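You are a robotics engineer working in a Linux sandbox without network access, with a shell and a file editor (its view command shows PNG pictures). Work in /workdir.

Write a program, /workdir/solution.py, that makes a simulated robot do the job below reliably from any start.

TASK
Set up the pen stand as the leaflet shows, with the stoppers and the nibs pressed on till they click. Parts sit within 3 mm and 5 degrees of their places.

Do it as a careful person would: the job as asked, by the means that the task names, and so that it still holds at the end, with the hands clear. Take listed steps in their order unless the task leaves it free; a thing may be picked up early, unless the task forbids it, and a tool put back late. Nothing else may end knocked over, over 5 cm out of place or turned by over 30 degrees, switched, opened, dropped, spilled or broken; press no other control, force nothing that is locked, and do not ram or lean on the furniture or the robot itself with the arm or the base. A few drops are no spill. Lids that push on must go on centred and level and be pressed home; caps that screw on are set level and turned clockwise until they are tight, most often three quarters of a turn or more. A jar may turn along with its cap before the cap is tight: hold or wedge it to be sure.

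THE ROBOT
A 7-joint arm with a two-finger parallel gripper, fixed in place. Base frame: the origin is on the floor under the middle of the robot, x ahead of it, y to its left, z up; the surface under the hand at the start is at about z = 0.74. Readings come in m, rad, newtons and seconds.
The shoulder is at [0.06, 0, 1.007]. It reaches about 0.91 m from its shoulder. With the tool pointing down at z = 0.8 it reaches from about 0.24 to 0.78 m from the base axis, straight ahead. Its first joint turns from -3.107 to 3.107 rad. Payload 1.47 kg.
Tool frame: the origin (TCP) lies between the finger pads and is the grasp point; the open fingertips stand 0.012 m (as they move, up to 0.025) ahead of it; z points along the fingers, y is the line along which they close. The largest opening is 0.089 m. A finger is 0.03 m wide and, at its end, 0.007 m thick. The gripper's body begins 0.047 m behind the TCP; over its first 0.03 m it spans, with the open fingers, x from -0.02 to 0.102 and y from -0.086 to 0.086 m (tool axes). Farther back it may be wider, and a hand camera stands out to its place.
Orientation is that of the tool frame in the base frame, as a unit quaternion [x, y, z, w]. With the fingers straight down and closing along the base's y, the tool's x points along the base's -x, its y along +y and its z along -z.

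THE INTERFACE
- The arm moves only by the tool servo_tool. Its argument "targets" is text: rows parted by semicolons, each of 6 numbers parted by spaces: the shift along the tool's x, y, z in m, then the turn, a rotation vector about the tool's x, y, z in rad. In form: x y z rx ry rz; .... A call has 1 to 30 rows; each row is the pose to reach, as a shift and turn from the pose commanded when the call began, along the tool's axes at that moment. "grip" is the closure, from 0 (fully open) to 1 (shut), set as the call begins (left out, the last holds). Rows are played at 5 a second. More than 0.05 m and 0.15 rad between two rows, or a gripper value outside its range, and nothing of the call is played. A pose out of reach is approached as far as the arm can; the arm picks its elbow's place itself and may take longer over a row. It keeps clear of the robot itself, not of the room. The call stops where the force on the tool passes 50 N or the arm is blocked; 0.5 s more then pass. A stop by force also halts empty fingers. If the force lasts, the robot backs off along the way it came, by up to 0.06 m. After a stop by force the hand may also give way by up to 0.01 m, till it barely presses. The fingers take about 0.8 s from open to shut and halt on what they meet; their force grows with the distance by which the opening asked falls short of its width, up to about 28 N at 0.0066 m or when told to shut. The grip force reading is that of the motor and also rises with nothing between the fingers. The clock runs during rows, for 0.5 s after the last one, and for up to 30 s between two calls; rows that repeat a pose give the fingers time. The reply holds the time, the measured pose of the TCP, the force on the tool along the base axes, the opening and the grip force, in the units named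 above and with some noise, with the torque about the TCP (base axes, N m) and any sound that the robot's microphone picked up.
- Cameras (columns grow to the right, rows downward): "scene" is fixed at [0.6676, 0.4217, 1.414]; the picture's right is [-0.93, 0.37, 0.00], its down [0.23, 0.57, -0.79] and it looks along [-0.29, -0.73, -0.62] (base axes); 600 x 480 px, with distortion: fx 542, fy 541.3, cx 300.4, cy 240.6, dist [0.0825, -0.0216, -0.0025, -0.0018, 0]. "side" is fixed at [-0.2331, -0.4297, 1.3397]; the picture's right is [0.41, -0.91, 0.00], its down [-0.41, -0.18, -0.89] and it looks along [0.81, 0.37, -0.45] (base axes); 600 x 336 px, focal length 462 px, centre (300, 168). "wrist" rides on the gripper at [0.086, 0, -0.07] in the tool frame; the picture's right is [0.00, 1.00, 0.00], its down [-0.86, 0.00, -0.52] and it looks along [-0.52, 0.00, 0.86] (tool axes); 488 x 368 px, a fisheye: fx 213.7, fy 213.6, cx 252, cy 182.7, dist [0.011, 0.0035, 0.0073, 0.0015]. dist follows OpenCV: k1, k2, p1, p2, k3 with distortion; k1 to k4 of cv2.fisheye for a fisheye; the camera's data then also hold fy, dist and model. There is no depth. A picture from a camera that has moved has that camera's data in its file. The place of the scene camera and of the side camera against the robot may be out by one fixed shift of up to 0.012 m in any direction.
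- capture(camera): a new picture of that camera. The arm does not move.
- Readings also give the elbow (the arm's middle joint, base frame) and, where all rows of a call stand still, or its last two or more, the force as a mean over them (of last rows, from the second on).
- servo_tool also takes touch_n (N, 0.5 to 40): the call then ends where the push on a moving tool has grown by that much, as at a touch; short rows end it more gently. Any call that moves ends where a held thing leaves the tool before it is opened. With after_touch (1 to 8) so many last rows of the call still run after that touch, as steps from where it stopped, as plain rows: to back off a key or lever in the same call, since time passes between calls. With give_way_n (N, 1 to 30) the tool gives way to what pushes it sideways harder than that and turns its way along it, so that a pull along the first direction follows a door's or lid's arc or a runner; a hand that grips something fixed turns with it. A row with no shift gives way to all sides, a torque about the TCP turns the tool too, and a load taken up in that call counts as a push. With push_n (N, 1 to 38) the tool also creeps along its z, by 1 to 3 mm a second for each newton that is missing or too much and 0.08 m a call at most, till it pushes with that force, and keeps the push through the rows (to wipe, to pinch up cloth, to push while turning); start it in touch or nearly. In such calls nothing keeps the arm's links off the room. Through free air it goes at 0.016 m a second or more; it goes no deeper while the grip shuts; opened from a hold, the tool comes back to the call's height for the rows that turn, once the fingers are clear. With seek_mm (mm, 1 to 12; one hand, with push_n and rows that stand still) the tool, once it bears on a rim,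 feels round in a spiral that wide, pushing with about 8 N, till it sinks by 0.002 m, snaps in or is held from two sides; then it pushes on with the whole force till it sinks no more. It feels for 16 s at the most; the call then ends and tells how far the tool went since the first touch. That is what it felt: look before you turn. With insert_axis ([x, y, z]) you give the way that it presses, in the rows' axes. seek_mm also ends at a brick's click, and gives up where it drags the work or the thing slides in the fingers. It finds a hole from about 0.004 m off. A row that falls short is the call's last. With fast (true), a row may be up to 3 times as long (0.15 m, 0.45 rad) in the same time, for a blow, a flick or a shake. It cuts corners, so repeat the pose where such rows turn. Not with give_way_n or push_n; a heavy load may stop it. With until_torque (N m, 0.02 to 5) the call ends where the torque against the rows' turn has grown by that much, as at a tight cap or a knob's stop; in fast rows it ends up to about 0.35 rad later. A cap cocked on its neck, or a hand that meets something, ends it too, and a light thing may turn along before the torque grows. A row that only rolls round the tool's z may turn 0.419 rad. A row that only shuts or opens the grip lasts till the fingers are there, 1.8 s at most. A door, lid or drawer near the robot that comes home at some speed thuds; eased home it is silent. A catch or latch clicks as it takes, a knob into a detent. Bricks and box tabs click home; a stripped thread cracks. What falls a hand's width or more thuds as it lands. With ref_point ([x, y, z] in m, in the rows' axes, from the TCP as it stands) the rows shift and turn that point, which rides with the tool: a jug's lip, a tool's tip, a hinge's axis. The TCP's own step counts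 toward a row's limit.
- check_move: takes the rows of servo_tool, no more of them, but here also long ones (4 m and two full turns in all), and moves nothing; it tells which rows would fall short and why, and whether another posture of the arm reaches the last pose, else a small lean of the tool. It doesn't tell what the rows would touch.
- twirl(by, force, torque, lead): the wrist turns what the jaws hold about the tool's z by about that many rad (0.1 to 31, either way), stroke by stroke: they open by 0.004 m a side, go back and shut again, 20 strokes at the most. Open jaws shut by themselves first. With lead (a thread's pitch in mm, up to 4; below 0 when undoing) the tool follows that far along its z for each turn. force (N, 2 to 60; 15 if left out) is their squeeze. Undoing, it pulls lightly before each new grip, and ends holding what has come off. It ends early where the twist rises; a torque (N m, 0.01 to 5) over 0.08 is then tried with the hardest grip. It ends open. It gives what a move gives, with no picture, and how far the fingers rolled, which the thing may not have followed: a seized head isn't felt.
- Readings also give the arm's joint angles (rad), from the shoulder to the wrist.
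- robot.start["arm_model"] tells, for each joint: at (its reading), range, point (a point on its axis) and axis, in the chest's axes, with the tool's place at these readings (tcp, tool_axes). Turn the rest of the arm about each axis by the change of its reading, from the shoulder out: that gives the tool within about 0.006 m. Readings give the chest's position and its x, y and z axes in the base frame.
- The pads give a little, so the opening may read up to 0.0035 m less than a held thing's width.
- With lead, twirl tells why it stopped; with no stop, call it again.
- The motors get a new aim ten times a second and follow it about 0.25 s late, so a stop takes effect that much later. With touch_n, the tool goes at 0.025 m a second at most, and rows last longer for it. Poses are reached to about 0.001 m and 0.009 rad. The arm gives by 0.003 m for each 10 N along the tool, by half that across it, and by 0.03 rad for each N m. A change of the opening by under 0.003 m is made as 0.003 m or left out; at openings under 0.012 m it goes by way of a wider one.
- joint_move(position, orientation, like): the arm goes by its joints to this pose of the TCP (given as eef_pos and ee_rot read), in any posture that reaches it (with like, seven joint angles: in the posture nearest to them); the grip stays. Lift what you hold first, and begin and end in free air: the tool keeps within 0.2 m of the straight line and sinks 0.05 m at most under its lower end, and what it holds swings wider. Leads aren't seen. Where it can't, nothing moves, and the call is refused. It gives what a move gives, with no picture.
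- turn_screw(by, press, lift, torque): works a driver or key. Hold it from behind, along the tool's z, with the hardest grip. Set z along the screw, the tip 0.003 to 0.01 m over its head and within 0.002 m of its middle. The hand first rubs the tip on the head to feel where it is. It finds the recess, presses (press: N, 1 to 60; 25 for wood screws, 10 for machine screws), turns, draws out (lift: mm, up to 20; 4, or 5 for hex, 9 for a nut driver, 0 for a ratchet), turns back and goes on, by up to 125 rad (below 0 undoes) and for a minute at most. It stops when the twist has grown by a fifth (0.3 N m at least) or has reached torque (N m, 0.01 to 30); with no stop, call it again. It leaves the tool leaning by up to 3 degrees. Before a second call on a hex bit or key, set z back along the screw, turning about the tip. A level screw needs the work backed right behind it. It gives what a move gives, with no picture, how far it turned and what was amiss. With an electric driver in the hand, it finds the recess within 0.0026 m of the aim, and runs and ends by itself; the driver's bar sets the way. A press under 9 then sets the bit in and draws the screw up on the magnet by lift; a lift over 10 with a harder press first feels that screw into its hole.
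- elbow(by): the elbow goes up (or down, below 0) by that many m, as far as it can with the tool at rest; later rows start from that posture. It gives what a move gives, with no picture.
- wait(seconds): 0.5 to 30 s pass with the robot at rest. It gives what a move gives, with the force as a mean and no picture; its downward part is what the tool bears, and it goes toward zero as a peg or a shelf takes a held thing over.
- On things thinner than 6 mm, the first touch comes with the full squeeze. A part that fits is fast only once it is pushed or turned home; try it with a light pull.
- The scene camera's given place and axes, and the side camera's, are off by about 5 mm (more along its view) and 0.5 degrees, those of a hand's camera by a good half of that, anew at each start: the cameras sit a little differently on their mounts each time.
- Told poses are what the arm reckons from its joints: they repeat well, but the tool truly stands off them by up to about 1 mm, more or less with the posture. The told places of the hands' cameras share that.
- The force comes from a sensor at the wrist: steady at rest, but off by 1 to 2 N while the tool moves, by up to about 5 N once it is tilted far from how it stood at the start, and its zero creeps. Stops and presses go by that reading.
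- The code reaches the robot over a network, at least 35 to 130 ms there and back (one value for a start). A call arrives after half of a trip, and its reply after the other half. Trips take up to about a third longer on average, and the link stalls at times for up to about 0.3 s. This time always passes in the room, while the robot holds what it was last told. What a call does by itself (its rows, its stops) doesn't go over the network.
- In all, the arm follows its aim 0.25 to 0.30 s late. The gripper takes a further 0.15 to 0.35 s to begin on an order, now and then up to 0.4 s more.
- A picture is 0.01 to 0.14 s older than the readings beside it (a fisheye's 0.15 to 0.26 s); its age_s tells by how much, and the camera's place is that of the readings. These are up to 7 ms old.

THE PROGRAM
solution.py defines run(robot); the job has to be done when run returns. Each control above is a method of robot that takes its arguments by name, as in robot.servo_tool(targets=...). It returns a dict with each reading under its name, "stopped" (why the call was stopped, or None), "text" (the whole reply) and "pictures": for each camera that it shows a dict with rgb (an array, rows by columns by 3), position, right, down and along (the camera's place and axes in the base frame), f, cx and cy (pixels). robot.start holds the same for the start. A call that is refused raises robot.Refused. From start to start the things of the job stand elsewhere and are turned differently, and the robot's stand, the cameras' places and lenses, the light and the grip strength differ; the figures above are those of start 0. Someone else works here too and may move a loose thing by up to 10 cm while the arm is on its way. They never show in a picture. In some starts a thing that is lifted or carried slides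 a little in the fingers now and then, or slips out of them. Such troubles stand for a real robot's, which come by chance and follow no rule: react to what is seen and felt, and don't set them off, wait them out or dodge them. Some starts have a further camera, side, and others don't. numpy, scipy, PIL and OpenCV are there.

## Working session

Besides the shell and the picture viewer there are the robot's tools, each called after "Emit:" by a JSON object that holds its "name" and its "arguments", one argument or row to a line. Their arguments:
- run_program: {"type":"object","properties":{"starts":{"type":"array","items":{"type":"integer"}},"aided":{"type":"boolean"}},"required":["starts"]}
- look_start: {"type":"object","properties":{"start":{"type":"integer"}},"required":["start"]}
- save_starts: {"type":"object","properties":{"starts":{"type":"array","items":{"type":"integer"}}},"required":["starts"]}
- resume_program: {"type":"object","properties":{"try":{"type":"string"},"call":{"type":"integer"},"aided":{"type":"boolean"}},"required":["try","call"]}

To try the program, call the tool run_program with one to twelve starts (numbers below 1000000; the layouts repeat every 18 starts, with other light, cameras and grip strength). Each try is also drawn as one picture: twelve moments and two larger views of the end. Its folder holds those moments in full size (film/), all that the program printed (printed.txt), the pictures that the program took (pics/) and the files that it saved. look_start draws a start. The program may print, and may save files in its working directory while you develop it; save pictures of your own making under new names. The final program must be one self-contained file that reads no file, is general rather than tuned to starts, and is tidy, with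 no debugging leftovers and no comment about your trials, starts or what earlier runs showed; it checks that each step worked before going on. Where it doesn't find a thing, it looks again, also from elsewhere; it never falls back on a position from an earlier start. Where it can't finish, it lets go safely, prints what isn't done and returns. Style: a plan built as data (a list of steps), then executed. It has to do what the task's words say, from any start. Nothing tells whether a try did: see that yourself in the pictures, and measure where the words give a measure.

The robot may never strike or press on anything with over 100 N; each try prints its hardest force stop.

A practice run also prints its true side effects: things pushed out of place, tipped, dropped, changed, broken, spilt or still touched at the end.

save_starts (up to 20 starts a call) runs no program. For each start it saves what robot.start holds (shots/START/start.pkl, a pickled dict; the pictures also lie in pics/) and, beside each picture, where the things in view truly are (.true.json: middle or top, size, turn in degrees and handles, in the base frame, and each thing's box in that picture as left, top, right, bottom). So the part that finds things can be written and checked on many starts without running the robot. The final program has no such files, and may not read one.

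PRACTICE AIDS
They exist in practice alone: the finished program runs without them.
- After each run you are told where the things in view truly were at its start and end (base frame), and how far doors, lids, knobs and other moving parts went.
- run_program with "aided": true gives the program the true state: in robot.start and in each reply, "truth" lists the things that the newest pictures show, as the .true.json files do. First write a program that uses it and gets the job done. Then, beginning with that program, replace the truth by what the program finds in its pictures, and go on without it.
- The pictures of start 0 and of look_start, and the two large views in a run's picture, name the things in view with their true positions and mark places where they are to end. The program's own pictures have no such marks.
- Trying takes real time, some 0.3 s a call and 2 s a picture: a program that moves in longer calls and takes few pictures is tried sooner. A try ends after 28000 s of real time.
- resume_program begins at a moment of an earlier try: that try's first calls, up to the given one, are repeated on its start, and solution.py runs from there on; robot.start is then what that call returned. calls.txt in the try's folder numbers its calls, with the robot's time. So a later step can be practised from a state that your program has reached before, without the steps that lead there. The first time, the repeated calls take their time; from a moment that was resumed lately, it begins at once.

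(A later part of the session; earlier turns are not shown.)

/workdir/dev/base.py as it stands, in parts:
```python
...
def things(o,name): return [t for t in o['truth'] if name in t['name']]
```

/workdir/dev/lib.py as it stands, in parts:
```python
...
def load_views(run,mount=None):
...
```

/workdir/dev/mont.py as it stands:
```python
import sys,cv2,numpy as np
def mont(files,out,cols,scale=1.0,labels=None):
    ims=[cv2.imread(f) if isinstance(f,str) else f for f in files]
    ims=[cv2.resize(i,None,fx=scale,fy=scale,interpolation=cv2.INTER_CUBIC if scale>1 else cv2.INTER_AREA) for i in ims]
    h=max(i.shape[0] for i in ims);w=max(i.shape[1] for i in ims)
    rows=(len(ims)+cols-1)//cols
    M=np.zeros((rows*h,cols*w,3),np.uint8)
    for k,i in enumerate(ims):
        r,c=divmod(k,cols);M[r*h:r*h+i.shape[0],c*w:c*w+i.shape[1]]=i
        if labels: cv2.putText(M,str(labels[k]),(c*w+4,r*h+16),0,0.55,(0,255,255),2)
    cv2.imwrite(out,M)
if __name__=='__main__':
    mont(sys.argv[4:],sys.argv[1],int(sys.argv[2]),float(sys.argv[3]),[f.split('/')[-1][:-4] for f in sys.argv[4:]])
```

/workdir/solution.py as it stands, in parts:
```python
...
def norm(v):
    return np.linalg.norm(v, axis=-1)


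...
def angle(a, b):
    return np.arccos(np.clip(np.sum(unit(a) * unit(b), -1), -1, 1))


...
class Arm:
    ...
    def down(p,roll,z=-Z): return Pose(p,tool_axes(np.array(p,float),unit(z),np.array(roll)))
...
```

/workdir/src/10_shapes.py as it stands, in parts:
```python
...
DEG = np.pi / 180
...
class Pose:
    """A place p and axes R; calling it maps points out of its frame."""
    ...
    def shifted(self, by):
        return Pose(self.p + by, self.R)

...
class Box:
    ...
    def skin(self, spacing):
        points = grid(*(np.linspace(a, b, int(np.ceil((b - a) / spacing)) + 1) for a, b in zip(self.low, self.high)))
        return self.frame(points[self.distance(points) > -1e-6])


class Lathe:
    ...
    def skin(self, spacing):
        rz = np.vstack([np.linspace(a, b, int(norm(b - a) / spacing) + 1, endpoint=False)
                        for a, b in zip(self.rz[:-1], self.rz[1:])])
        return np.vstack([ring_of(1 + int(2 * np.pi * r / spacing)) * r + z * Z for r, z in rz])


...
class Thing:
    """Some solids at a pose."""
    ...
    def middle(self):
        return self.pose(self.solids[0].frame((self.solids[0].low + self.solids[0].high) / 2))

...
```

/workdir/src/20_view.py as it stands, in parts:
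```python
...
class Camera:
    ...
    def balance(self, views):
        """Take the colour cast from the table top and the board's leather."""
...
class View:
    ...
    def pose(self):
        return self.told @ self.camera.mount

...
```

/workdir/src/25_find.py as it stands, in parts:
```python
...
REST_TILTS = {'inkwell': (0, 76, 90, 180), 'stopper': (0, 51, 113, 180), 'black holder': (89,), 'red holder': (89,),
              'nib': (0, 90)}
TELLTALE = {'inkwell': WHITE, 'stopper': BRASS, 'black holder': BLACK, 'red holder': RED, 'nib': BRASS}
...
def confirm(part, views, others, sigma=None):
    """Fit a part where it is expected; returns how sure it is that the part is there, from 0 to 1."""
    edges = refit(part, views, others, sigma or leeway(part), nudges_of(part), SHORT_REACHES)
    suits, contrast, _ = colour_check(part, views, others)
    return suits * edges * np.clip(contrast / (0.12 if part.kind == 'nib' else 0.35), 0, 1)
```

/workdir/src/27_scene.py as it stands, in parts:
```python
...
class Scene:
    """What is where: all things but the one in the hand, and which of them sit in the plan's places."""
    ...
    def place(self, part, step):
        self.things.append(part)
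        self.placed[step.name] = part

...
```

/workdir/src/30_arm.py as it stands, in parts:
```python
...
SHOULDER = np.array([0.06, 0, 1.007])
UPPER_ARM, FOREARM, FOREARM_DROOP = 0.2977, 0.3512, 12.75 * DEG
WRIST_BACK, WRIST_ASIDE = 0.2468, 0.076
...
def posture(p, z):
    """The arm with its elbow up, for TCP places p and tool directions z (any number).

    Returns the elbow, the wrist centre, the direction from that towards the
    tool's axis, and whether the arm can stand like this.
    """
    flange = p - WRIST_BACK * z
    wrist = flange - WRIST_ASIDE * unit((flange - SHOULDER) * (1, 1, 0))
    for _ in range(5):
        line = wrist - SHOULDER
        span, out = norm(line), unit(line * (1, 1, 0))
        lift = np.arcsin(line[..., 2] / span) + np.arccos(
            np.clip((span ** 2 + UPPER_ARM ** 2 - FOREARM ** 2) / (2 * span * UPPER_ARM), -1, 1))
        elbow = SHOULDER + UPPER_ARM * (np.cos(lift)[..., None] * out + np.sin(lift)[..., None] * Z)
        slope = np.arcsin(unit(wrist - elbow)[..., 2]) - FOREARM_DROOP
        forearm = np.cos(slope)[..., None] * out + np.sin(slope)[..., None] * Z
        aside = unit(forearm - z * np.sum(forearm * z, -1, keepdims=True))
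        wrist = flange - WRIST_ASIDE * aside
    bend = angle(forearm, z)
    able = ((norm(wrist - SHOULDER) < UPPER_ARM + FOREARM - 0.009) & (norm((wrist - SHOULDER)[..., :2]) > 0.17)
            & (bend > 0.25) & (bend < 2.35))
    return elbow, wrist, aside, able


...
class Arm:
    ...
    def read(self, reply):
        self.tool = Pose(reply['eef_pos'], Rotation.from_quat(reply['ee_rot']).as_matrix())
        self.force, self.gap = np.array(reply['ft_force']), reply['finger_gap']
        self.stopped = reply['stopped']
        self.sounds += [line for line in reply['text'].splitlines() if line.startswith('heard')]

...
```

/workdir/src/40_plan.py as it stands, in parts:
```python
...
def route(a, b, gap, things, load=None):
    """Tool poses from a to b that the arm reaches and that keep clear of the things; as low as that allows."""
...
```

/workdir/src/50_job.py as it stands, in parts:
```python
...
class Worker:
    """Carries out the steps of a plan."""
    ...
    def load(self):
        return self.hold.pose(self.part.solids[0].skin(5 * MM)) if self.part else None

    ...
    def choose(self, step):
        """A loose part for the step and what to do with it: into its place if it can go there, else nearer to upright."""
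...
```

```bash
cd /workdir; cat src/40_plan.py; cat dev/f2.py dev/lib.py dev/dbg.py
```

```text
# ------------------------------------------------------- choosing grasps and paths

# Where a part may be gripped: from and to which height, its width there, how far the fingertips
# best reach past the middle of that stretch (all in mm), and whether it is taken by its two ends.
Grip = namedtuple('Grip', 'low high width depth ends', defaults=[False])
KNOB, FERRULE = Grip(17.2, 26.4, 14.8, 8.5), Grip(104.3, 120.6, 12.2, 10)
GRIPS = {'inkwell': (Grip(17.4, 31, 41.6, 7), Grip(0, 33, 33, 8, True)), 'stopper': (KNOB, Grip(7, 10.2, 29.2, 7)),
         'black holder': (FERRULE,), 'red holder': (FERRULE,), 'nib': (Grip(6, 18, 8, 4.5),)}
PRESS_GRIPS = {'stopper': (KNOB,), 'nib': (Grip(21, 31, 7.6, 5.5),)}
Hold = namedtuple('Hold', 'cost pose width')
Transfer = namedtuple('Transfer', 'cost hold pick place goal')
PLAY = 12 * MM
LIFT = 45 * MM
SPINS = turn(np.arange(0, 360, 5)[:, None] * DEG * Z)


@lru_cache(maxsize=None)
def hand_points(*gaps):
    """Points on the hand at these openings, in the tool frame, and the room that each of them is to keep."""
    groups = [(box.skin(8 * MM), 4 * MM) for box in PALM[:1] + FITTINGS] + [(PALM[1].skin(14 * MM), 6 * MM)]
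    for gap in gaps:
        boxes = fingers(gap)
        groups += [(box.skin(5.5 * MM), 0) for box in boxes[:4]] + [(box.skin(9 * MM), 2 * MM) for box in boxes[4:]]
    return np.vstack([points for points, _ in groups]), np.concatenate([np.full(len(p), room) for p, room in groups])


def clearance(tools, gaps, things, load=None):
    """For each tool pose, how near the hand, the arm and the points of a load come to the table or a thing."""
    points, room = hand_points(*(round(gap, 3) for gap in gaps))
    if load is not None:
        points, room = np.vstack([points, load]), np.r_[room, np.zeros(len(load))]
    p, R = np.array([tool.p for tool in tools]), np.array([tool.R for tool in tools])
    elbow, wrist, _, _ = posture(p, R[..., 2])
    links = np.stack([p - WRIST_BACK * R[..., 2], wrist, 0.7 * wrist + 0.3 * elbow, 0.4 * wrist + 0.6 * elbow], 1)
    points = np.concatenate([points @ R.transpose(0, 2, 1) + p[:, None], links], 1)
    room = np.r_[room, [0.065] * 4]
    gaps = points[..., 2] - TABLE_Z
    for thing in things:
        near = norm(points - thing.middle) < thing.radius + room + 0.02
        if near.any():
            gaps[near] = np.minimum(gaps[near], thing.distance(points[near]) - 4 * MM * (thing.kind == 'leaflet'))
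    return np.minimum((gaps - room).min(1), 0.02)


@lru_cache(maxsize=None)
def holds_of(kind, grips):
    """The ways to hold a part; a hold's pose is that of the part in the tool frame."""
    part, holds = Thing(kind, Pose()), []
    for rank, grip in enumerate(grips):
        width = grip.width * MM
        tip, stretch = tip_of(width), np.linspace(grip.low, grip.high, 9)[:, None] * MM * Z
        turns = [turn(pitch * DEG * Y) @ np.diag([1, -1, -1]) for pitch in range(-84, 85, 6)]
        for R in [turn(side * 90 * DEG * X) for side in (-1, 1)] if grip.ends else turns:
            for aside, deeper in grid((0, -5, 5, -10, 10), (0, -2.5, -5, 3)):
                pose = Pose(np.array([aside * MM, 0, tip - (grip.depth + deeper) * MM]) - stretch[4] @ R, R.T)
                x, _, z = pose(stretch).T
                covered = np.mean((np.abs(x) < 13.5 * MM) & (z < tip - 1 * MM))
                if covered > 0.45 and part.distance(pose.local(hand_points(width + 2 * MM)[0])).min() > 0.6 * MM:
                    holds.append(Hold(abs(aside) / 12 + abs(deeper) / 8 + 3 * (1 - covered) + 2 * rank, pose, width))
    return holds


def lean_cost(lean):
    return lean / (25 * DEG) + (lean / (36 * DEG)) ** 3


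def ranked(holds, *poses):
    """The holds, best first, each with the least that it can cost with the part at these poses."""
    pitches = np.array([angle(hold.pose.axis, -Z) for hold in holds])
    least = np.array([hold.cost for hold in holds]) + sum(lean_cost(np.abs(pose.tilt - pitches)) for pose in poses)
    return [(least[k], holds[k]) for k in np.argsort(least)]


class Leg:
    """The tool poses that put a hold on a part at a pose, one for each spin about its axis, with their costs."""

    def __init__(self, pose, hold, things):
        self.things, self.gaps, self.known = things, (hold.width, hold.width + PLAY), {}
        back = hold.pose.inverse()
        self.p, self.R = pose(SPINS @ back.p), pose.R @ SPINS @ back.R
        lean, slant = angle(self.R[..., 2], -Z), np.abs(self.R[:, 2, 1])
        k = (self.p[:, 2] + (self.R[:, 2] @ hand_corners(hold.width).T).min(1) > TABLE_Z) & (slant < 0.6) & (lean < 70 * DEG)
        self.costs = np.full(len(SPINS), np.inf)
        if k.any():
            self.costs[k] = (strain(self.p[k], self.R[k]) + strain(self.p[k] + LIFT * Z, self.R[k])
                             + lean_cost(lean[k]) + 10 * slant[k])

    def tool(self, k):
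        return Pose(self.p[k], self.R[k])

    def crowding(self, k):
        if k not in self.known:
            room = clearance([self.tool(k)], self.gaps, self.things)[0]
            if room > 0.5 * MM:
                room = min(room, *clearance([self.tool(k).shifted(up * LIFT * Z) for up in (0.4, 1)], self.gaps, self.things))
            self.known[k] = 3 * max(0, 1 - room / (6 * MM)) ** 2 if room > 0.5 * MM else np.inf
        return self.known[k]


@lru_cache(maxsize=None)
def hand_corners(gap):
    return np.vstack([box.skin(1) for box in fingers(gap) + PALM + FITTINGS])


def strain(p, R):
    """A cost that grows towards the limits of the arm, and is infinite beyond them."""
    roll, able = roll_of(p, R)
    span = norm(posture(p, R[..., 2])[1] - SHOULDER)
    cost = 0.03 * np.abs(roll) + np.clip((np.abs(roll) - 2.5) / 0.35, 0, 1) ** 2 + np.clip((span - 0.61) / 0.03, 0, 1) ** 2
    return np.where(able, cost, np.inf)


def cheapest(legs, extra=0.0, limit=np.inf):
    """The spin that suits all these legs best: its cost and its index."""
    costs, best = sum(leg.costs for leg in legs) + extra, (limit, None)
    for k in np.argsort(costs):
        if costs[k] + 0.1 >= best[0]:
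            break
        cost = costs[k] + sum(leg.crowding(k) for leg in legs)
        if cost < best[0]:
            best = cost, k
    return best


def plan_transfer(part, goals, things, keep_facing=False):
    """The best way to take a part to one of the goals (cost, pose), or None."""
    best = Transfer(np.inf, *[None] * 4)
    for tried, (least, hold) in enumerate(ranked(holds_of(part.kind, GRIPS[part.kind]), part.pose, goals[0][1]) if goals else ()):
        if least + goals[0][0] + 0.02 * tried >= best.cost:
            break
        pick = Leg(part.pose, hold, things)
        places = [(cost, goal, Leg(goal, hold, things)) for cost, goal in goals] if np.isfinite(pick.costs).any() else []
        places = [entry for entry in places if np.isfinite(entry[2].costs).any()]
        pick_cost, i = cheapest([pick], hold.cost, best.cost) if places else (np.inf, None)
        for goal_cost, goal, place in places if i is not None else ():
            cost, j = cheapest([place], pick_cost + goal_cost + 5 * keep_facing, best.cost)
            if j is not None:
                best = Transfer(cost, hold, pick.tool(i), place.tool(j), goal)
            cost, j = cheapest([pick, place], hold.cost + goal_cost, best.cost) if keep_facing else (0, None)
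            if j is not None:
                best = Transfer(cost, hold, pick.tool(j), place.tool(j), goal)
    return best if best.hold else None


def plan_press(part, things):
    """A hold for pressing a part that sits in its place, and the tool's pose for it. A nib is taken by its blade's edges."""
    best = Transfer(np.inf, *[None] * 4)
    for least, hold in ranked(holds_of(part.kind, PRESS_GRIPS[part.kind]), part.pose):
        if least >= best.cost:
            break
        leg = Leg(part.pose, hold, things)
        askew = 1 - np.abs(leg.R[..., 1] @ part.pose.R[:, 0])
        cost, k = cheapest([leg], hold.cost + 12 * askew * (part.kind == 'nib'), best.cost)
        if k is not None:
            best = Transfer(cost, hold, leg.tool(k), leg.tool(k), part.pose)
    return best if best.hold else None


def free_places(scene, part, tilt, count=5):
    """Goals (cost, pose) for putting a part down at a tilt, with room round it and within easy reach."""
    things = scene.without(part)
    points = grid(np.arange(0.3, 0.7, 0.015), scene.get('board').pose.p[1] + np.arange(-0.3, 0.3, 0.015), [TABLE_Z])
    floors = floor_at(points[:, None] + np.vstack([0 * Z, ring_of(10)]) * (part.radius + 5 * MM), things)
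    points[:, 2] = floors[:, 0]
    room = np.min([t.distance(points + 20 * MM * Z) for t in things if t.kind != 'board'], 0) - part.radius
    costs = (3 * np.clip(1 - room / 0.06, 0, 1) ** 2 + 8 * np.abs(norm(points[:, :2]) - 0.5) + 2 * norm(points - part.middle)
             + 0.5 * (points[:, 2] == TABLE_Z))
    costs[(np.ptp(floors, axis=1) > 1 * MM) | (points[:, 2] > TABLE_Z + 15 * MM) | (room < 8 * MM)
          | (within(scene.table, points) < part.radius + 0.04)] = np.inf
    goals = []
    for _ in range(count):
        k = costs.argmin()
        if np.isfinite(costs[k]):
            for swing in (0, -0.7, 0.7) if tilt else (0,):
                pose = resting(part.kind, points[k], tilt * DEG, heading(-points[k]) + swing, points[k, 2]).pose
                goals.append((costs[k] + 0.3 * abs(swing), pose))
        costs[norm(points - points[k]) < 0.05] = np.inf
    return goals


def route(a, b, gap, things, load=None):
    """Tool poses from a to b that the arm reaches and that keep clear of the things; as low as that allows."""
    need = min(0.012, *(clearance([a, b], [gap], things, load) - 1 * MM))
    for rise, inward, upright in grid((0, 0.025, 0.05, 0.08, 0.12, 0.17, 0.23), (0, 0.07), (0, 1)):
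        stops = [a]
        for end in (a, b):
            p = np.r_[end.p[:2] - inward * unit(end.p[:2]), max(a.p[2], b.p[2]) + rise]
            stops.append(Pose(p, tool_axes(p, -Z if upright else end.axis, roll_of(end.p, end.R)[0])))
        legs = [(c, d) for c, d in zip(stops, stops[1:] + [b]) if norm(d.p - c.p) + norm(turn_of(c.R.T @ d.R)) > 1e-3]
        fine = [b] + [pose for leg in legs for pose in sweep(*leg, step=0.012, swing=0.07)]
        able = posture(np.array([pose.p for pose in fine]), np.array([pose.axis for pose in fine]))[3]
        if able.all() and clearance(fine, [gap], things, load).min() >= need:
            return [pose for leg in legs for pose in (*sweep(*leg), leg[1])] or [b]
    raise Trouble('there is no clear way for the hand')
from lib import *
import time
for run in sys.argv[1:]:
    V,x=load_views(run); V=[v for v in V if v.tag in('first','cal')]; t0=time.time(); V[0].camera.balance(V[:1])
    S=Scene(PLAN,V); out='%s %.0fs %s %s|'%(run[-7:],time.time()-t0,S.complete,list(S.placed)[1:])
    tr=[t for v in V for t in truth_things(v.truth)]
    for p in S.things[4:]:
        u=min([u for u in tr if u.kind==p.kind],key=lambda u:norm(u.truth['centre']-p.middle)); d=norm(u.truth['centre']-p.middle)*1000
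        if d>3 or abs(p.pose.tilt/DEG-u.truth['tilt'])>5: out+=' BAD %s d%.1f t%d/%d'%(p.kind,d,p.pose.tilt/DEG,u.truth['tilt'])
    W=Worker.__new__(Worker); W.scene=S; t0=time.time(); out+=' | '
    for step in PLAN:
        for k in range(4):
            try: part,T,seat=W.choose(step)
            except Trouble as e: out+=' FAIL '+str(e); break
            out+='%s%d>%d(%d,%d;%.0f) '%(step.kind[0],part.pose.tilt/DEG+.5,T.goal.tilt/DEG+.5,180-T.pick.tilt/DEG+.5,180-T.place.tilt/DEG+.5,T.cost) if T.cost>2.5 or not seat else '. '
            S.things.remove(part)
            try: route(T.pick.shifted(LIFT*Z),T.place.shifted(LIFT*Z),T.hold.width,S.things,T.hold.pose(part.solids[0].skin(.005)))
            except Trouble as e: out+='NOROUTE '
            part.pose=T.place@T.hold.pose
            if seat: S.place(part,step); break
            S.things.append(part)
    print(out,'%.0fs'%(time.time()-t0),flush=True)
import glob,sys,pickle,os
sys.path.insert(0,'/workdir/dev')
for f in sorted(glob.glob('/workdir/src/*.py')): exec(compile(open(f).read(),f,'exec'))
from mont import mont
np.set_printoptions(precision=4,suppress=True,linewidth=170)
def truth_things(tr):
    out=[]
    for t in tr:
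        n=t['name']; k={'slate stand base':'base','brown desk board':'board','nib block':'block','china inkwell':'inkwell','brass stopper':'stopper','black pen holder':'black holder','red pen holder':'red holder','gilt nib':'nib','leaflet':'leaflet'}.get(n)
        if not k: continue
        R=turn(Z*t['yaw']*DEG); p=np.array(t['centre'])-Z*t['size'][2]/2
        if k=='leaflet': p=p-R[:,1]*0.0925
        th=Thing(k,Pose(p,R)); th.truth=t; out.append(th)
    return out
def load_views(run,mount=None):
    L=pickle.load(open(f'/workdir/runs/{run}/log.pkl','rb')); L=[c for c in L if c.get('cam')=='wrist']
    cam=Camera(); cam.mount=mount[0] if mount else Pose()
    A=np.vstack([np.hstack([c['R'],np.eye(3)]) for c in L]); b=np.concatenate([c['position']-c['p'] for c in L])
    x=np.linalg.solve(A.T@A+np.diag([0,0,0,1,1,1])*0.04+1e-9*np.eye(6),A.T@b)
    V=[]
    for c in L:
        R=Rotation.from_matrix(np.stack([c['right'],c['down'],c['along']],1)).as_matrix()
        v=View(c,Pose(c['position']-x[3:],R),cam,Pose(c['p'],c['R']),c['gap']); v.tag=c['tag']; v.truth=c['truth']; v.c=c; V.append(v)
    return V,x
def overlay(v,things,scale=2,box=None,others=()):
    im=cv2.resize(v.rgb[...,::-1].astype(np.uint8),None,fx=scale,fy=scale,interpolation=cv2.INTER_CUBIC)
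    for t in things:
        P,T=v.visible_edges(t,[o for o in [*things,*others] if o is not t])
        for q in v.project(P): cv2.circle(im,tuple(np.round(((q+.5)*scale-.5)*8).astype(int)),6,(0,255,0) if t.kind not in('board',) else (255,0,255),-1,cv2.LINE_AA,3)
    if box is not None:
        c=(v.project(box[0])*scale).astype(int); h=box[1]*scale
        im=cv2.copyMakeBorder(im,h,h,h,h,0)[max(c[1],0):c[1]+2*h,max(c[0],0):c[0]+2*h]
    return im
import pickle as _pk
LOG=[]
def _wrap(arm):
    cap=arm.robot.capture
    class R:
        def __getattr__(s,k): return getattr(arm._r,k)
        def capture(s,camera):
            o=cap(camera=camera); d=dict(o['pictures'][camera]); d.update(p=arm.tool.p,R=arm.tool.R,gap=arm.gap,truth=o.get('truth'),cam=camera,tag=TAG[0]); LOG.append(d); return o
    arm._r=arm.robot; arm.robot=R()
TAG=['']
def show(A,tag,ref=None):
    o=A.reply; snd=[l for l in o['text'].split('\n') if 'sound' in l or 'heard' in l or 'seek' in l or 'touch' in l]
    print('%s t=%.0f'%(tag,o['time']),np.round((A.tool.p-(ref.p if ref else 0))*1000,1),np.round(turn_of(A.tool.R@ref.R.T)/DEG,2) if ref else '','F',o['ft_force'],'gap',o['finger_gap'],o['gripper_force'],(o['stopped'] or '')[:60],snd or '')
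def truth_things(tr):
    out=[]
    for t in tr:
        n=t['name']; k={'slate stand base':'base','brown desk board':'board','nib block':'block','china inkwell':'inkwell','brass stopper':'stopper','black pen holder':'black holder','red pen holder':'red holder','gilt nib':'nib','leaflet':'leaflet'}.get(n)
        if not k: continue
        R=turn(Z*t['yaw']*DEG); p=np.array(t['centre'])-Z*t['size'][2]/2
        if k=='leaflet': p=p-R[:,1]*0.0925
        th=Thing(k,Pose(p,R)); th.truth=t; out.append(th)
    return out
def tshow(kind):
    for t in truth_things(LOG[-1]['truth']):
        if kind in t.kind: print('   truth',t.kind,t.truth['centre'],t.truth['yaw'],t.truth['tilt'],t.truth['foot_top_z'])
```

```bash
cd /workdir; cat src/50_job.py; ls runs
```

```text
# ------------------------------------------------------------------- the job

# How each part goes in: the depth from first touch to home and the miss that it forgives (mm),
# the push that counts as a touch, and the most that it is pressed with till it clicks (N).
Fitting = namedtuple('Fitting', 'depth catch touch press')
FITS = {'inkwell': Fitting(14, 1.6, 5, 0), 'stopper': Fitting(7, 1.1, 5, 33), 'black holder': Fitting(34, 2.5, 4, 0),
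        'red holder': Fitting(34, 2.5, 4, 0), 'nib': Fitting(8.4, 1.3, 2, 22)}
LOOKOUTS = [(0.45, 0.1, 1.07), (0.45, -0.15, 1.07), (0.42, 0.33, 1.07), (0.58, 0.1, 1.07)]
ROUNDS = [[(0, -0.06, -2.4), (0, 0.06, -0.8), (0, -0.06, 0.8), (0, 0.06, 2.4)],
          [(-0.1, -0.17, 0), (0.08, -0.15, 1.6), (0.08, 0.15, -1.6), (-0.1, 0.17, 2.7)]]
HONEYCOMB = sorted(((i + j % 2 / 2, 0.87 * j) for i, j in grid(np.arange(-4, 5), np.arange(-4, 5))),
                   key=lambda q: np.hypot(q[0], 1.3 * q[1]))[:22]


class Worker:
    """Carries out the steps of a plan."""

    def __init__(self, robot, plan):
        self.arm, self.plan = Arm(robot), plan
        self.scene, self.fresh = None, False
        self.part = self.hold = None
        self.clicked = set()

    # Moving

    def obstacles(self):
        return self.scene.things if self.scene else []

    def load(self):
        return self.hold.pose(self.part.solids[0].skin(5 * MM)) if self.part else None

    def check_grip(self):
        if self.part and abs(self.arm.gap - self.hold.width) > max(4 * MM, 0.25 * self.hold.width):
            kind, self.part, self.fresh = self.part.kind, None, False
            raise Trouble(f'the {kind} is no longer between the fingers')

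    def follow(self, poses, **options):
        """Move; a touch that was asked for ends the move and gives True, any other stop is trouble."""
        arrived = self.arm.follow(poses, **options)
        self.check_grip()
        if not arrived and not ('touch_n' in options and self.arm.touched):
            raise Trouble(f'the arm stopped: {self.arm.stopped}')
        return not arrived

    def move(self, pose, step=0.012, **options):
        return self.follow(slide(self.arm.tool, pose, step), **options)

    def settle(self, pose):
        for _ in range(3):
            self.move(pose)
            if norm((self.arm.tool.p - pose.p)[:2]) < 0.45 * MM:
                break

    def travel(self, pose):
        self.follow(route(self.arm.tool, pose, self.arm.gap, self.obstacles(), self.load()))

    def rise(self, by=LIFT):
        """Straight up, as far as the arm reaches."""
        poses = slide(self.arm.tool, self.arm.tool.shifted(by * Z), 0.01)
        self.follow([pose for pose in poses if posture(pose.p, pose.axis)[3]] or poses[:1])

    # Looking

    def look_from(self, place, roll):
        for rise, inward in grid((0, 0.03, 0.07, 0.12), (0, 0.05, 0.1)):
            p = np.array(place) + rise * Z - inward * unit([*place[:2], 0])
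            pose = Pose(p, tool_axes(p, -Z, np.array(roll)))
            if roll_of(pose.p, pose.R)[1] and clearance([pose], [self.arm.gap], self.obstacles(), self.load())[0] > 0.018:
                self.travel(pose)
                return [self.arm.look()]
        return []

    def survey(self):
        """Look at the whole table from several sides, and from more of them while anything is missing."""
        views, board = [], None
        for place in LOOKOUTS:
            views += self.look_from(place, -2.7)
            self.arm.camera.balance(views)
            board = find_board(views)
            if board:
                break
        if not board:
            raise Trouble('the board is not in sight')
        if not self.part:
            self.arm.open_to(FULL_GAP)
        for stations in ROUNDS:
            for x, y, roll in stations:
                views += self.look_from((board.pose.p[0] + x, board.pose.p[1] + y, 0.965), roll)
            try:
                self.scene = Scene(self.plan, views, self.part and self.part.kind)
                self.fresh = True
                if self.scene.complete:
                    break
            except Trouble:
                if stations is ROUNDS[-1]:
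                    raise
        self.clicked &= set(self.scene.placed)

    def check_surroundings(self, view):
        """Anything that is plainly not where it was calls for a new survey."""
        for thing in self.scene.things:
            if thing.kind in ('base', 'inkwell', 'stopper', 'red holder'):
                suits, contrast, pixels = colour_check(thing, [view], self.scene.things + [self.part] * bool(self.part))
                if pixels > 250 and suits < 0.5 and contrast < 0.1:
                    raise Trouble(f'the {thing.kind} is not where it was')

    def inspect_hold(self):
        """See how the part sits between the fingers now; returns the picture."""
        view, tool = self.arm.look(), self.arm.tool
        self.part.pose = tool @ self.hold.pose
        pads = self.hold.pose.local((tip_of(self.hold.width) - 7 * MM) * Z)
        down = -Z @ self.part.pose.R
        nudges = [Pose(pads + by * MM * down, turn(tip * DEG * self.hold.pose.R[1])) @ Pose(-pads)
                  for by, tip in ((3, 0), (6, 0), (-3, 0), (0, 8), (0, -8), (9, 0), (4, 16), (4, -16))]
        sigma = [1.5 * MM, 0.3 * MM, 1 * MM, 0.004, 0.03, 0.004]
        share = refit(self.part, [view], self.scene.things, (sigma, tool.R), nudges, SHORT_REACHES, enough=0.68)
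        if share > 0.45:
            self.hold = self.hold._replace(pose=tool.inverse() @ self.part.pose)
        self.part.pose = tool @ self.hold.pose
        return view

    def inspect_carrier(self, step, view):
        """Fit the thing that the part goes on."""
        carrier = self.scene.placed[step.on]
        others = self.scene.without(carrier) + [self.part]
        before = carrier.pose
        if carrier.kind == 'base':
            sure = refit(carrier, [view], others, ([3 * MM, 3 * MM, 1e-5, 1e-4, 1e-4, 0.01], np.eye(3)), (), SHORT_REACHES)
        else:
            sure = confirm(carrier, [view], others, seat_leeway(carrier))
        if sure < 0.35:
            carrier.pose = before
            raise Trouble(f'the {step.on} is not where it was')

    # Handling

    def take(self, part, transfer, lift=True):
        hold, spin = transfer.hold, part.pose.inverse() @ transfer.pick
        self.arm.open_to(hold.width + PLAY)
        self.travel(transfer.pick.shifted(LIFT * Z))
        view = self.arm.look()
        before, seated = part.pose, part in self.scene.placed.values()
        if confirm(part, [view], self.scene.things, seat_leeway(part) if seated else None) < 0.35:
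            part.pose = before
            raise Trouble(f'the {part.kind} is not where it was')
        self.check_surroundings(view)
        pick = Pose(part.pose.p, turn(between(before.axis, part.pose.axis) * (not part.standing)) @ before.R) @ spin
        self.settle(pick.shifted(25 * MM * Z))
        if self.move(pick, step=0.005, touch_n=4) and self.arm.tool.p[2] > pick.p[2] + 2.5 * MM:
            raise Trouble(f'the fingers met something over the {part.kind}')
        self.arm.open_to(0)
        pose = self.arm.tool.inverse() @ part.pose
        middle = pose(hold.pose.local((tip_of(hold.width) - 7 * MM) * Z)[2] * Z)
        squared = hold.pose.axis if abs(hold.pose.axis[1]) > 0.5 else pose.axis * (1, 0, 1)
        level = Pose(middle * (1, 0, 1), turn(between(pose.axis, squared))) @ Pose(-middle)
        self.part, self.hold = part, hold._replace(pose=level @ pose)
        self.check_grip()
        if lift:
            self.scene.things.remove(part)
            self.rise()
            self.inspect_hold()

    def aim(self, goal, near):
        """The tool pose, about as `near`, that puts the held part at the goal; the part's spin is left free."""
        axis = (near @ self.hold.pose).axis
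        R = turn(between(axis, goal.axis)) @ near.R
        return Pose(goal.p - R @ self.hold.pose.p, R)

    def release(self):
        """Open, withdraw, and return the part that was held."""
        part, self.part = self.part, None
        part.pose = self.arm.tool @ self.hold.pose
        self.arm.open_to(self.hold.width + PLAY)
        self.rise()
        return part

    def set_down(self, goal, near):
        self.travel(self.aim(goal, near).shifted(LIFT * Z))
        self.check_surroundings(self.inspect_hold())
        place = self.aim(goal, near)
        self.move(place.shifted(10 * MM * Z))
        self.move(place.shifted(-5 * MM * Z), step=0.002, touch_n=3)
        part = self.release()
        part.pose = Pose([*part.pose.p[:2], goal.p[2]], turn(between(part.pose.axis, goal.axis)) @ part.pose.R)
        sure = confirm(part, [self.arm.look()], self.scene.things)
        self.scene.things.append(part)
        if sure < 0.35:
            raise Trouble(f'the {part.kind} did not stay as it was put down')

    def put_away(self):
        """Put the held part down on a free place, as nearly upright as the hold allows."""
        for tilt in resting_tilts(self.part.kind, 180):
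            for _, goal in free_places(self.scene, self.part, tilt):
                leg = Leg(goal, self.hold, self.scene.things)
                _, k = cheapest([leg])
                if k is not None:
                    return self.set_down(goal, leg.tool(k))
        raise Trouble(f'there is no place to put the {self.part.kind} down')

    def insert(self, step, near):
        """Lower the held part into its place, feeling round for it where it lands on the rim."""
        fitting = FITS[step.kind]
        over = (fitting.depth + 4) * MM * Z
        self.travel(self.aim(self.scene.seat(step), near).shifted(LIFT * Z))
        for k in range(2):
            view = self.inspect_hold()
            self.inspect_carrier(step, view)
            home = self.aim(self.scene.seat(step), near)
            if k == 0:
                self.check_surroundings(view)
                if self.move(home.shifted(over + 3 * MM * Z), step=0.005, touch_n=fitting.touch):
                    raise Trouble(f'the {step.kind} met something over its place')
        sideways = unit(np.cross(home.R[:, 1], Z))
        for along, across in HONEYCOMB:
            aim = home.shifted(1.4 * fitting.catch * MM * (along * sideways + across * np.cross(Z, sideways)))
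            self.settle(aim.shifted(over))
            self.move(aim.shifted(-6 * MM * Z), step=0.003, touch_n=fitting.touch)
            if self.arm.tool.p[2] - home.p[2] < min(0.55 * fitting.depth, 6) * MM:
                return
            self.move(Pose([*self.arm.tool.p[:2], home.p[2] + over[2]], home.R))
        raise Trouble(f'the {step.kind} does not go into its place')

    def press(self, step):
        """Press the held part straight down, a little harder each time, till it clicks; then ease off."""
        start, idle = self.arm.tool, self.arm.force[2]
        self.arm.sounds.clear()

        def nudge(down):
            self.move(Pose([*start.p[:2], self.arm.tool.p[2] - down], start.R))
            return self.arm.force[2] - idle

        push = nudge(3 * MM)
        for _ in range(22):
            if self.arm.heard_click or push > FITS[step.kind].press or start.p[2] - self.arm.tool.p[2] > 7 * MM:
                break
            push = nudge(2 * MM)
        for _ in range(6):
            if push > 3:
                push = nudge(-min(0.4 * push, 5) * MM)
        if self.arm.heard_click:
            self.clicked.add(step.name)

    # Steps

    def done(self, step):
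        return step.name in self.scene.placed and (step.name in self.clicked or not FITS[step.kind].press)

    def choose(self, step):
        """A loose part for the step and what to do with it: into its place if it can go there, else nearer to upright."""
        seat = self.scene.seat(step)
        parts = sorted(self.scene.loose(step.kind), key=lambda part: (round(part.pose.tilt, 0), norm(part.pose.p - seat.p)))
        for part in parts:
            things = self.scene.without(part)
            upright = part.pose.tilt < 10 * DEG
            if upright or step.kind in RACK:
                transfer = plan_transfer(part, [(0, seat)], things, keep_facing=upright and step.kind == 'nib')
                if transfer:
                    return part, transfer, True
            for tilt in resting_tilts(part.kind, part.pose.tilt / DEG + 15):
                transfer = plan_transfer(part, free_places(self.scene, part, tilt), things)
                if transfer:
                    return part, transfer, False
        raise Trouble(f'no {step.kind} can be reached' if parts else f'no {step.kind} is in sight')

    def seat_held(self, step, near):
        self.insert(step, near)
        if FITS[step.kind].press and self.arm.tool.tilt > 140 * DEG:
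            self.press(step)
        self.check_seated(step, self.release())

    def check_seated(self, step, part):
        seat = self.scene.seat(step)
        part.pose = Pose(seat.p, turn(between(part.pose.axis, seat.axis)) @ part.pose.R)
        self.scene.placed.pop(step.name, None)
        self.scene.things = self.scene.without(part)
        if confirm(part, [self.arm.look()], self.scene.things, seat_leeway(part)) < 0.35 or not self.scene.is_home(part, step):
            raise Trouble(f'the {step.name} is not seen in its place')
        self.scene.place(part, step)

    def advance(self, step):
        """Do the next thing that the step needs."""
        if self.part:
            leg = Leg(self.scene.seat(step), self.hold, self.scene.things)
            facing = np.where(np.arange(len(SPINS)) == 0, 0, 5 * (step.kind == 'nib'))
            _, k = cheapest([leg], facing)
            if k is None or self.part.kind != step.kind or step.name in self.scene.placed:
                return self.put_away()
            return self.seat_held(step, leg.tool(k))
        if step.name in self.scene.placed:
            part = self.scene.placed[step.name]
            transfer = plan_press(part, self.scene.without(part))
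            if not transfer:
                raise Trouble(f'the {step.name} cannot be reached')
            self.take(part, transfer, lift=False)
            self.press(step)
            return self.check_seated(step, self.release())
        part, transfer, to_seat = self.choose(step)
        self.take(part, transfer)
        if not to_seat:
            self.set_down(transfer.goal, transfer.place)

    def recover(self):
        """After trouble: open an empty hand a little and lift the hand clear."""
        self.fresh = False
        try:
            if not self.part and self.arm.gap < 20 * MM:
                self.arm.open_to(20 * MM)
            self.rise()
        except Trouble as trouble:
            print(f'While backing off: {trouble}')

    def work(self):
        """Go through the plan in its order, and look it over at the end; returns the steps that are not done."""
        tries = dict.fromkeys(self.plan, 0)
        troubles, looked_over = 0, False
        while troubles < MOST_TROUBLES:
            try:
                if not self.fresh:
                    self.survey()
                    looked_over = True
                step = next((s for s in self.plan if s.on in self.scene.placed and not self.done(s) and tries[s] < MOST_TRIES), None)
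                if step:
                    tries[step] += 1
                    looked_over = False
                    self.advance(step)
                elif self.part:
                    self.put_away()
                elif looked_over:
                    break
                else:
                    self.fresh = False
            except (Trouble, self.arm.robot.Refused) as trouble:
                print(f'Looking again: {trouble}')
                troubles += 1
                self.recover()
        return [step for step in self.plan if not (self.scene and self.done(step))]

    def finish(self):
        """Leave nothing in the hand and the hand clear of the work."""
        try:
            if self.part:
                self.put_away()
            self.look_from(LOOKOUTS[0], -2.7)
        except (Trouble, self.arm.robot.Refused) as trouble:
            print(f'While withdrawing: {trouble}')


def resting_tilts(kind, most):
    """The tilts, up to `most`, at which a part can be put down; a nib stands only on a peg."""
    return [tilt for tilt in REST_TILTS[kind] if tilt < min(most, 150) and (tilt or kind != 'nib')]


# A step puts a part of a kind on the base or on an earlier step's part, at a place (mm) in that one's frame.
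Step = namedtuple('Step', 'name kind on at')
MOST_TRIES, MOST_TROUBLES = 10, 14
PLAN = [
    Step('left inkwell', 'inkwell', 'base', (*WELLS[0], 10)),
    Step('right inkwell', 'inkwell', 'base', (*WELLS[1], 10)),
    Step('left stopper', 'stopper', 'left inkwell', (0, 0, 26)),
    Step('right stopper', 'stopper', 'right inkwell', (0, 0, 26)),
    Step('black holder', 'black holder', 'base', (*SOCKETS[0], 24)),
    Step('red holder', 'red holder', 'base', (*SOCKETS[1], 24)),
    Step('left nib', 'nib', 'black holder', (0, 0, 120.6)),
    Step('right nib', 'nib', 'red holder', (0, 0, 120.6)),
]


def run(robot):
    worker = Worker(robot, PLAN)
    undone = worker.work()
    worker.finish()
    print('Not done: ' + ', '.join(step.name for step in undone) if undone else 'The pen stand is set up.')
002_start16
003_start13
004_start13
005_start5
006_start0
006_start1
006_start2
006_start3
006_start4
006_start5
006_start6
006_start7
006_start8
007_start3
008_start3
009_start3
010_start3
011_start3
012_start3
013_start3
014_start27
014_start28
014_start29
014_start30
014_start31
014_start32
014_start33
014_start34
014_start35
```

View /workdir/start0/pics/000_scene.png

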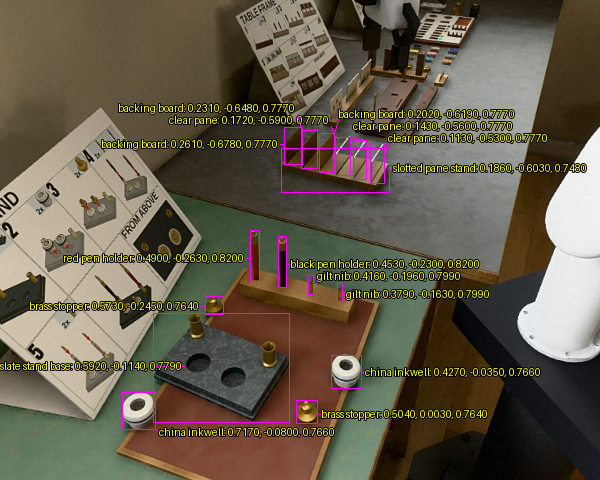

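```bash
cd /workdir; ls dev runs/014_start27 runs/013_start3; cat dev/f3.py; cat dev/mont.py; cat runs/014_start27/calls.txt | head
```

```text
dev:
base.py
cam.py
col.pkl
col.py
col2.py
col3.py
col4.py
colB.pkl
dbg.py
e1.py
e2.py
e3.py
e4.py
e5.py
f1.py
f2.py
f3.py
fitted.pkl
g1.py
lib.py
m1.png
m2.png
mont.py
shapefit.py
t1.py
t2.py
v7.py

runs/013_start3:
calls.txt
film
film.png
pics
printed.txt
solution.py

runs/014_start27:
calls.txt
film
film.png
log.pkl
pics
printed.txt
solution.py
from lib import *
for run in sys.argv[1:]:
    V,x=load_views(run); V=[v for v in V if v.tag in('first','cal')]; V[0].camera.balance(V[:1])
    T=find_fixtures(V); out=run[-7:]; block=T[2]
    tr=[t for v in V for t in truth_things(v.truth) if t.kind=='block'][0]
    good=block.pose if abs(wrap(heading(block.pose.R[:,0])-heading(tr.pose.R[:,0])))<1 else block.pose@HALF_TURN
    for pose in (good,good@HALF_TURN):
        parts=[Thing(kind,pose@Pose(np.array(place)*MM)) for kind in RACK for place in RACK[kind]]
        for p in parts:
            e=refit(p,V,T+parts,leeway(p),nudges_of(p),SHORT_REACHES); s,c,n=colour_check(p,V,T+parts); out+=' %s %.2f %.2f %.2f;'%(p.kind[0],e,s,c)
        out+=' ||'
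    print(out)
import sys,cv2,numpy as np
def mont(files,out,cols,scale=1.0,labels=None):
    ims=[cv2.imread(f) if isinstance(f,str) else f for f in files]
    ims=[cv2.resize(i,None,fx=scale,fy=scale,interpolation=cv2.INTER_CUBIC if scale>1 else cv2.INTER_AREA) for i in ims]
    h=max(i.shape[0] for i in ims);w=max(i.shape[1] for i in ims)
    rows=(len(ims)+cols-1)//cols
    M=np.zeros((rows*h,cols*w,3),np.uint8)
    for k,i in enumerate(ims):
        r,c=divmod(k,cols);M[r*h:r*h+i.shape[0],c*w:c*w+i.shape[1]]=i
        if labels: cv2.putText(M,str(labels[k]),(c*w+4,r*h+16),0,0.55,(0,255,255),2)
    cv2.imwrite(out,M)
if __name__=='__main__':
    mont(sys.argv[4:],sys.argv[1],int(sys.argv[2]),float(sys.argv[3]),[f.split('/')[-1][:-4] for f in sys.argv[4:]])
1 2.6 s servo_tool
2 2.7 s capture
3 4.7 s servo_tool
4 4.8 s capture
5 8.6 s servo_tool
6 8.7 s capture
7 12.6 s servo_tool
8 12.6 s capture
9 16.5 s servo_tool
10 16.5 s capture
```

```bash
cd /workdir; python3 - <<'E'
import re
def sub(f,a,b):
    s=open(f).read(); assert s.count(a)==1,(f,a,s.count(a)); open(f,'w').write(s.replace(a,b))
sub('src/25_find.py',"'nib': (0, 90)}","'nib': (90,)}")
sub('src/25_find.py',"""    return suits * edges * np.clip(contrast / (0.12 if part.kind == 'nib' else 0.35), 0, 1)""",
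"""    if part.kind == 'nib' and part.standing:  # Its brass hardly differs from the block's wood.
        return np.sqrt(suits) * edges
    return suits * edges * np.clip(contrast / (0.2 if part.kind == 'nib' else 0.35), 0, 1)""")
sub('src/50_job.py','''    """The tilts, up to `most`, at which a part can be put down; a nib stands only on a peg."""
    return [tilt for tilt in REST_TILTS[kind] if tilt < min(most, 150) and (tilt or kind != 'nib')]''',
'''    """The tilts, up to `most`, at which a part can be put down."""
    return [tilt for tilt in REST_TILTS[kind] if tilt < min(most, 150)]''')
sub('src/30_arm.py',"""        wrist = flange - WRIST_ASIDE * aside
    bend = angle(forearm, z)
    able = ((norm(wrist - SHOULDER) < UPPER_ARM + FOREARM - 0.009) & (norm((wrist - SHOULDER)[..., :2]) > 0.17)
            & (bend > 0.25) & (bend < 2.35))""",
"""        wrist = flange - WRIST_ASIDE * aside
    bend = angle(forearm, z)
    able = ((norm(wrist - SHOULDER) < UPPER_ARM + FOREARM - 0.009) & (norm((wrist - SHOULDER)[..., :2]) > 0.17)
            & (bend > 0.3) & (bend < 2.35) & (np.sum(aside * out, -1) > 0.25) & (norm(wrist - SHOULDER - line) < 0.005))""")
E
cat > dev/build.sh <<'E'
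#!/bin/bash
cd /workdir; cat src/*.py > solution.py
if [ "$1" = dbg ]; then cat dev/logwrap.py >> solution.py; fi
python3 -m py_compile solution.py && wc -l solution.py
E
chmod +x dev/build.sh
export OMP_NUM_THREADS=1
(timeout 550 python3 dev/f2.py 014_start27 014_start28 014_start29 014_start30 006_start0 006_start1 006_start2 006_start3 > /tmp/a.txt 2>&1 &
timeout 550 python3 dev/f2.py 014_start31 014_start32 014_start33 014_start34 006_start4 006_start6 006_start7 006_start8 > /tmp/b.txt 2>&1; wait); cat /tmp/a.txt /tmp/b.txt
```

```text
start27 11s True []| | . i78>0(26,54;10) . . . . . n0>0(0,0;3) n0>0(0,0;3)  38s
start28 11s True []| | . i76>76(8,8;2) i76>0(18,60;11) . . . . . . .  41s
start29 12s True []| | . i75>0(28,48;8) . . s113>51(35,27;8) s51>0(9,42;5) . . . n0>0(0,0;3) n0>0(0,0;3)  42s
start30 12s True []| BAD inkwell d3.2 t0/0 | . i0>0(12,12;5) . s115>51(37,27;9) s51>0(9,42;5) . . . n0>0(6,6;3) .  50s
_start0 15s True []| | . . . . . . n0>0(0,0;3) n0>0(0,0;3)  39s
_start1 11s True []| | . i0>0(12,12;3) .  FAIL no stopper can be reached. . n0>0(0,0;3) n0>0(0,0;3)  43s
Traceback (most recent call last):
  File "/workdir/dev/f2.py", line 13, in <module>
    try: part,T,seat=W.choose(step)
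                     ~~~~~~~~^^^^^^
  File "/workdir/src/50_job.py", line 252, in choose
    seat = self.scene.seat(step)
  File "/workdir/src/27_scene.py", line 72, in seat
    return Pose(self.placed[step.on].pose(np.array(step.at) * MM), self.placed['base'].pose.R)
                ~~~~~~~~~~~^^^^^^^^^
KeyError: 'right inkwell'
start31 13s True []| | . . . s116>51(45,21;13) s51>0(9,42;5) . . . . .  42s
start32 11s True []| | i77>76(7,8;2) i76>0(34,42;7) . i77>0(25,54;10) . . . . . . .  41s
start33 32s True []| BAD inkwell d2.3 t79/90 | . i80>0(26,54;9) . . . . . . .  46s
Traceback (most recent call last):
  File "/workdir/dev/f2.py", line 13, in <module>
    try: part,T,seat=W.choose(step)
                     ~~~~~~~~^^^^^^
  File "/workdir/src/50_job.py", line 252, in choose
    seat = self.scene.seat(step)
  File "/workdir/src/27_scene.py", line 72, in seat
    return Pose(self.placed[step.on].pose(np.array(step.at) * MM), self.placed['base'].pose.R)
                ~~~~~~~~~~~^^^^^^^^^
KeyError: 'right inkwell'
```

```bash
cd /workdir; cat > dev/mkscenes.py <<'E'
from lib import *
for run in sys.argv[1:]:
    V,x=load_views(run); V=[v for v in V if v.tag in('first','cal')]; V[0].camera.balance(V[:1])
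    S=Scene(PLAN,V); n=int(run.split('start')[1])%18
    pickle.dump(dict(things=[(t.kind,t.pose.p,t.pose.R) for t in S.things],table=S.table),open('dev/scenes/%d.pkl'%n,'wb'))
    print(n,S.complete,[(t.kind[0],*np.round(t.middle[:2],3).tolist(),int(t.pose.tilt/DEG)) for t in S.things[1:8]],flush=True)
E
cat > dev/f2.py <<'E'
from lib import *
import time
def scene_of(n):
    d=pickle.load(open('dev/scenes/%s.pkl'%n,'rb')); S=Scene.__new__(Scene)
    S.things=[Thing(k,Pose(p,R)) for k,p,R in d['things']]; S.table=d['table']; S.placed={'base':S.get('base')}; return S
if __name__=='__main__':
  for n in sys.argv[1:]:
    S=scene_of(n); out=n
    W=Worker.__new__(Worker); W.scene=S; t0=time.time(); out+=' | '
    for step in PLAN:
        if step.on not in S.placed: continue
        for k in range(4):
            try: part,T,seat=W.choose(step)
            except Trouble as e: out+=' FAIL '+str(e)+' '; break
            out+='%s%d>%d(%d,%d;%.0f) '%(step.kind[0],part.pose.tilt/DEG+.5,T.goal.tilt/DEG+.5,180-T.pick.tilt/DEG+.5,180-T.place.tilt/DEG+.5,T.cost) if T.cost>3.5 or not seat else '. '
            S.things.remove(part)
            try: route(T.pick.shifted(LIFT*Z),T.place.shifted(LIFT*Z),T.hold.width,S.things,T.hold.pose(part.solids[0].skin(.005)))
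            except Trouble as e: out+='NOROUTE '
            part.pose=T.place@T.hold.pose
            if seat: S.place(part,step); break
            S.things.append(part)
    print(out,'%.0fs'%(time.time()-t0),flush=True)
E
mkdir -p dev/scenes; export OMP_NUM_THREADS=1
(timeout 550 python3 dev/mkscenes.py 014_start27 014_start28 014_start29 014_start30 006_start0 006_start1 006_start2 006_start3 014_start35 > /tmp/a.txt 2>&1 &
timeout 550 python3 dev/mkscenes.py 014_start31 014_start32 014_start33 014_start34 006_start4 006_start5 006_start6 006_start7 006_start8 > /tmp/b.txt 2>&1; wait); cat /tmp/a.txt /tmp/b.txt
```

```text
9 True [('b', 0.653, 0.111, 0), ('b', 0.628, 0.001, 0), ('l', 0.862, 0.271, 0), ('n', 0.553, -0.002, 0), ('n', 0.603, -0.0, 0), ('b', 0.653, 0.002, 0), ('r', 0.703, 0.003, 0)]
10 True [('b', 0.549, 0.204, 0), ('b', 0.519, 0.059, 0), ('l', 0.795, 0.211, 0), ('n', 0.444, 0.06, 0), ('n', 0.494, 0.059, 0), ('b', 0.544, 0.059, 0), ('r', 0.594, 0.059, 0)]
11 True [('b', 0.576, 0.196, 0), ('b', 0.521, 0.078, 0), ('l', 0.814, 0.272, 0), ('n', 0.446, 0.078, 0), ('n', 0.496, 0.078, 0), ('b', 0.546, 0.079, 0), ('r', 0.596, 0.079, 0)]
12 True [('b', 0.639, 0.211, 0), ('b', 0.583, 0.074, 0), ('l', 0.901, 0.212, 0), ('n', 0.509, 0.087, 0), ('n', 0.559, 0.078, 0), ('b', 0.608, 0.07, 0), ('r', 0.657, 0.061, 0)]
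0 True [('b', 0.592, -0.114, 0), ('b', 0.434, -0.213, 0), ('l', 0.726, -0.33, 0), ('n', 0.378, -0.163, 0), ('n', 0.416, -0.197, 0), ('b', 0.453, -0.23, 0), ('r', 0.49, -0.263, 0)]
1 True [('b', 0.66, 0.152, 0), ('b', 0.622, 0.031, 0), ('l', 0.873, 0.226, 0), ('n', 0.547, 0.031, 0), ('n', 0.597, 0.031, 0), ('b', 0.647, 0.031, 0), ('r', 0.697, 0.031, 0)]
2 True [('b', 0.636, 0.313, 0), ('b', 0.608, 0.168, 0), ('l', 0.887, 0.241, 0), ('n', 0.534, 0.166, 0), ('n', 0.584, 0.167, 0), ('b', 0.634, 0.168, 0), ('r', 0.684, 0.169, 0)]
3 True [('b', 0.534, 0.232, 0), ('b', 0.525, 0.137, 0), ('l', 0.804, 0.193, 0), ('n', 0.451, 0.124, 0), ('n', 0.5, 0.132, 0), ('b', 0.55, 0.141, 0), ('r', 0.599, 0.149, 0)]
17 False [('b', 0.696, 0.272, 0), ('b', 0.636, 0.097, 0), ('l', 0.913, 0.403, 0), ('n', 0.563, 0.092, 0), ('n', 0.612, 0.095, 0), ('b', 0.661, 0.098, 0), ('r', 0.712, 0.102, 0)]
13 True [('b', 0.493, 0.218, 0), ('b', 0.482, 0.07, 0), ('l', 0.767, 0.285, 0), ('n', 0.408, 0.06, 0), ('n', 0.458, 0.067, 0), ('b', 0.507, 0.074, 0), ('r', 0.557, 0.08, 0)]
14 True [('b', 0.598, 0.158, 0), ('b', 0.566, 0.013, 0), ('l', 0.872, 0.227, 0), ('n', 0.491, 0.014, 0), ('n', 0.541, 0.014, 0), ('b', 0.592, 0.013, 0), ('r', 0.641, 0.013, 0)]
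15 True [('b', 0.595, 0.221, 0), ('b', 0.556, 0.078, 0), ('l', 0.837, 0.229, 0), ('n', 0.481, 0.082, 0), ('n', 0.531, 0.079, 0), ('b', 0.582, 0.077, 0), ('r', 0.631, 0.074, 0)]
16 False [('b', 0.648, 0.178, 0), ('b', 0.626, 0.031, 0), ('l', 0.868, 0.2, 0), ('n', 0.551, 0.027, 0), ('n', 0.602, 0.03, 0), ('b', 0.651, 0.033, 0), ('r', 0.701, 0.036, 0)]
4 True [('b', 0.642, 0.1, 0), ('b', 0.614, -0.022, 0), ('l', 0.907, 0.097, 0), ('n', 0.539, -0.023, 0), ('n', 0.589, -0.022, 0), ('b', 0.639, -0.022, 0), ('r', 0.689, -0.022, 0)]
5 True [('b', 0.633, 0.28, 0), ('b', 0.632, 0.049, 0), ('l', 0.913, 0.133, 0), ('n', 0.558, 0.04, 0), ('n', 0.607, 0.046, 0), ('b', 0.657, 0.051, 0), ('r', 0.707, 0.057, 0)]
6 True [('b', 0.625, -0.123, 0), ('b', 0.473, -0.182, 0), ('l', 0.803, -0.206, 0), ('n', 0.419, -0.131, 0), ('n', 0.455, -0.165, 0), ('b', 0.492, -0.198, 0), ('r', 0.529, -0.232, 0)]
7 True [('b', 0.633, 0.353, 0), ('b', 0.623, 0.205, 0), ('l', 0.876, 0.427, 0), ('n', 0.549, 0.195, 0), ('n', 0.599, 0.202, 0), ('b', 0.648, 0.209, 0), ('r', 0.698, 0.216, 0)]
8 True [('b', 0.61, 0.214, 0), ('b', 0.578, 0.069, 0), ('l', 0.856, 0.198, 0), ('n', 0.504, 0.07, 0), ('n', 0.554, 0.069, 0), ('b', 0.603, 0.069, 0), ('r', 0.653, 0.068, 0)]
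```

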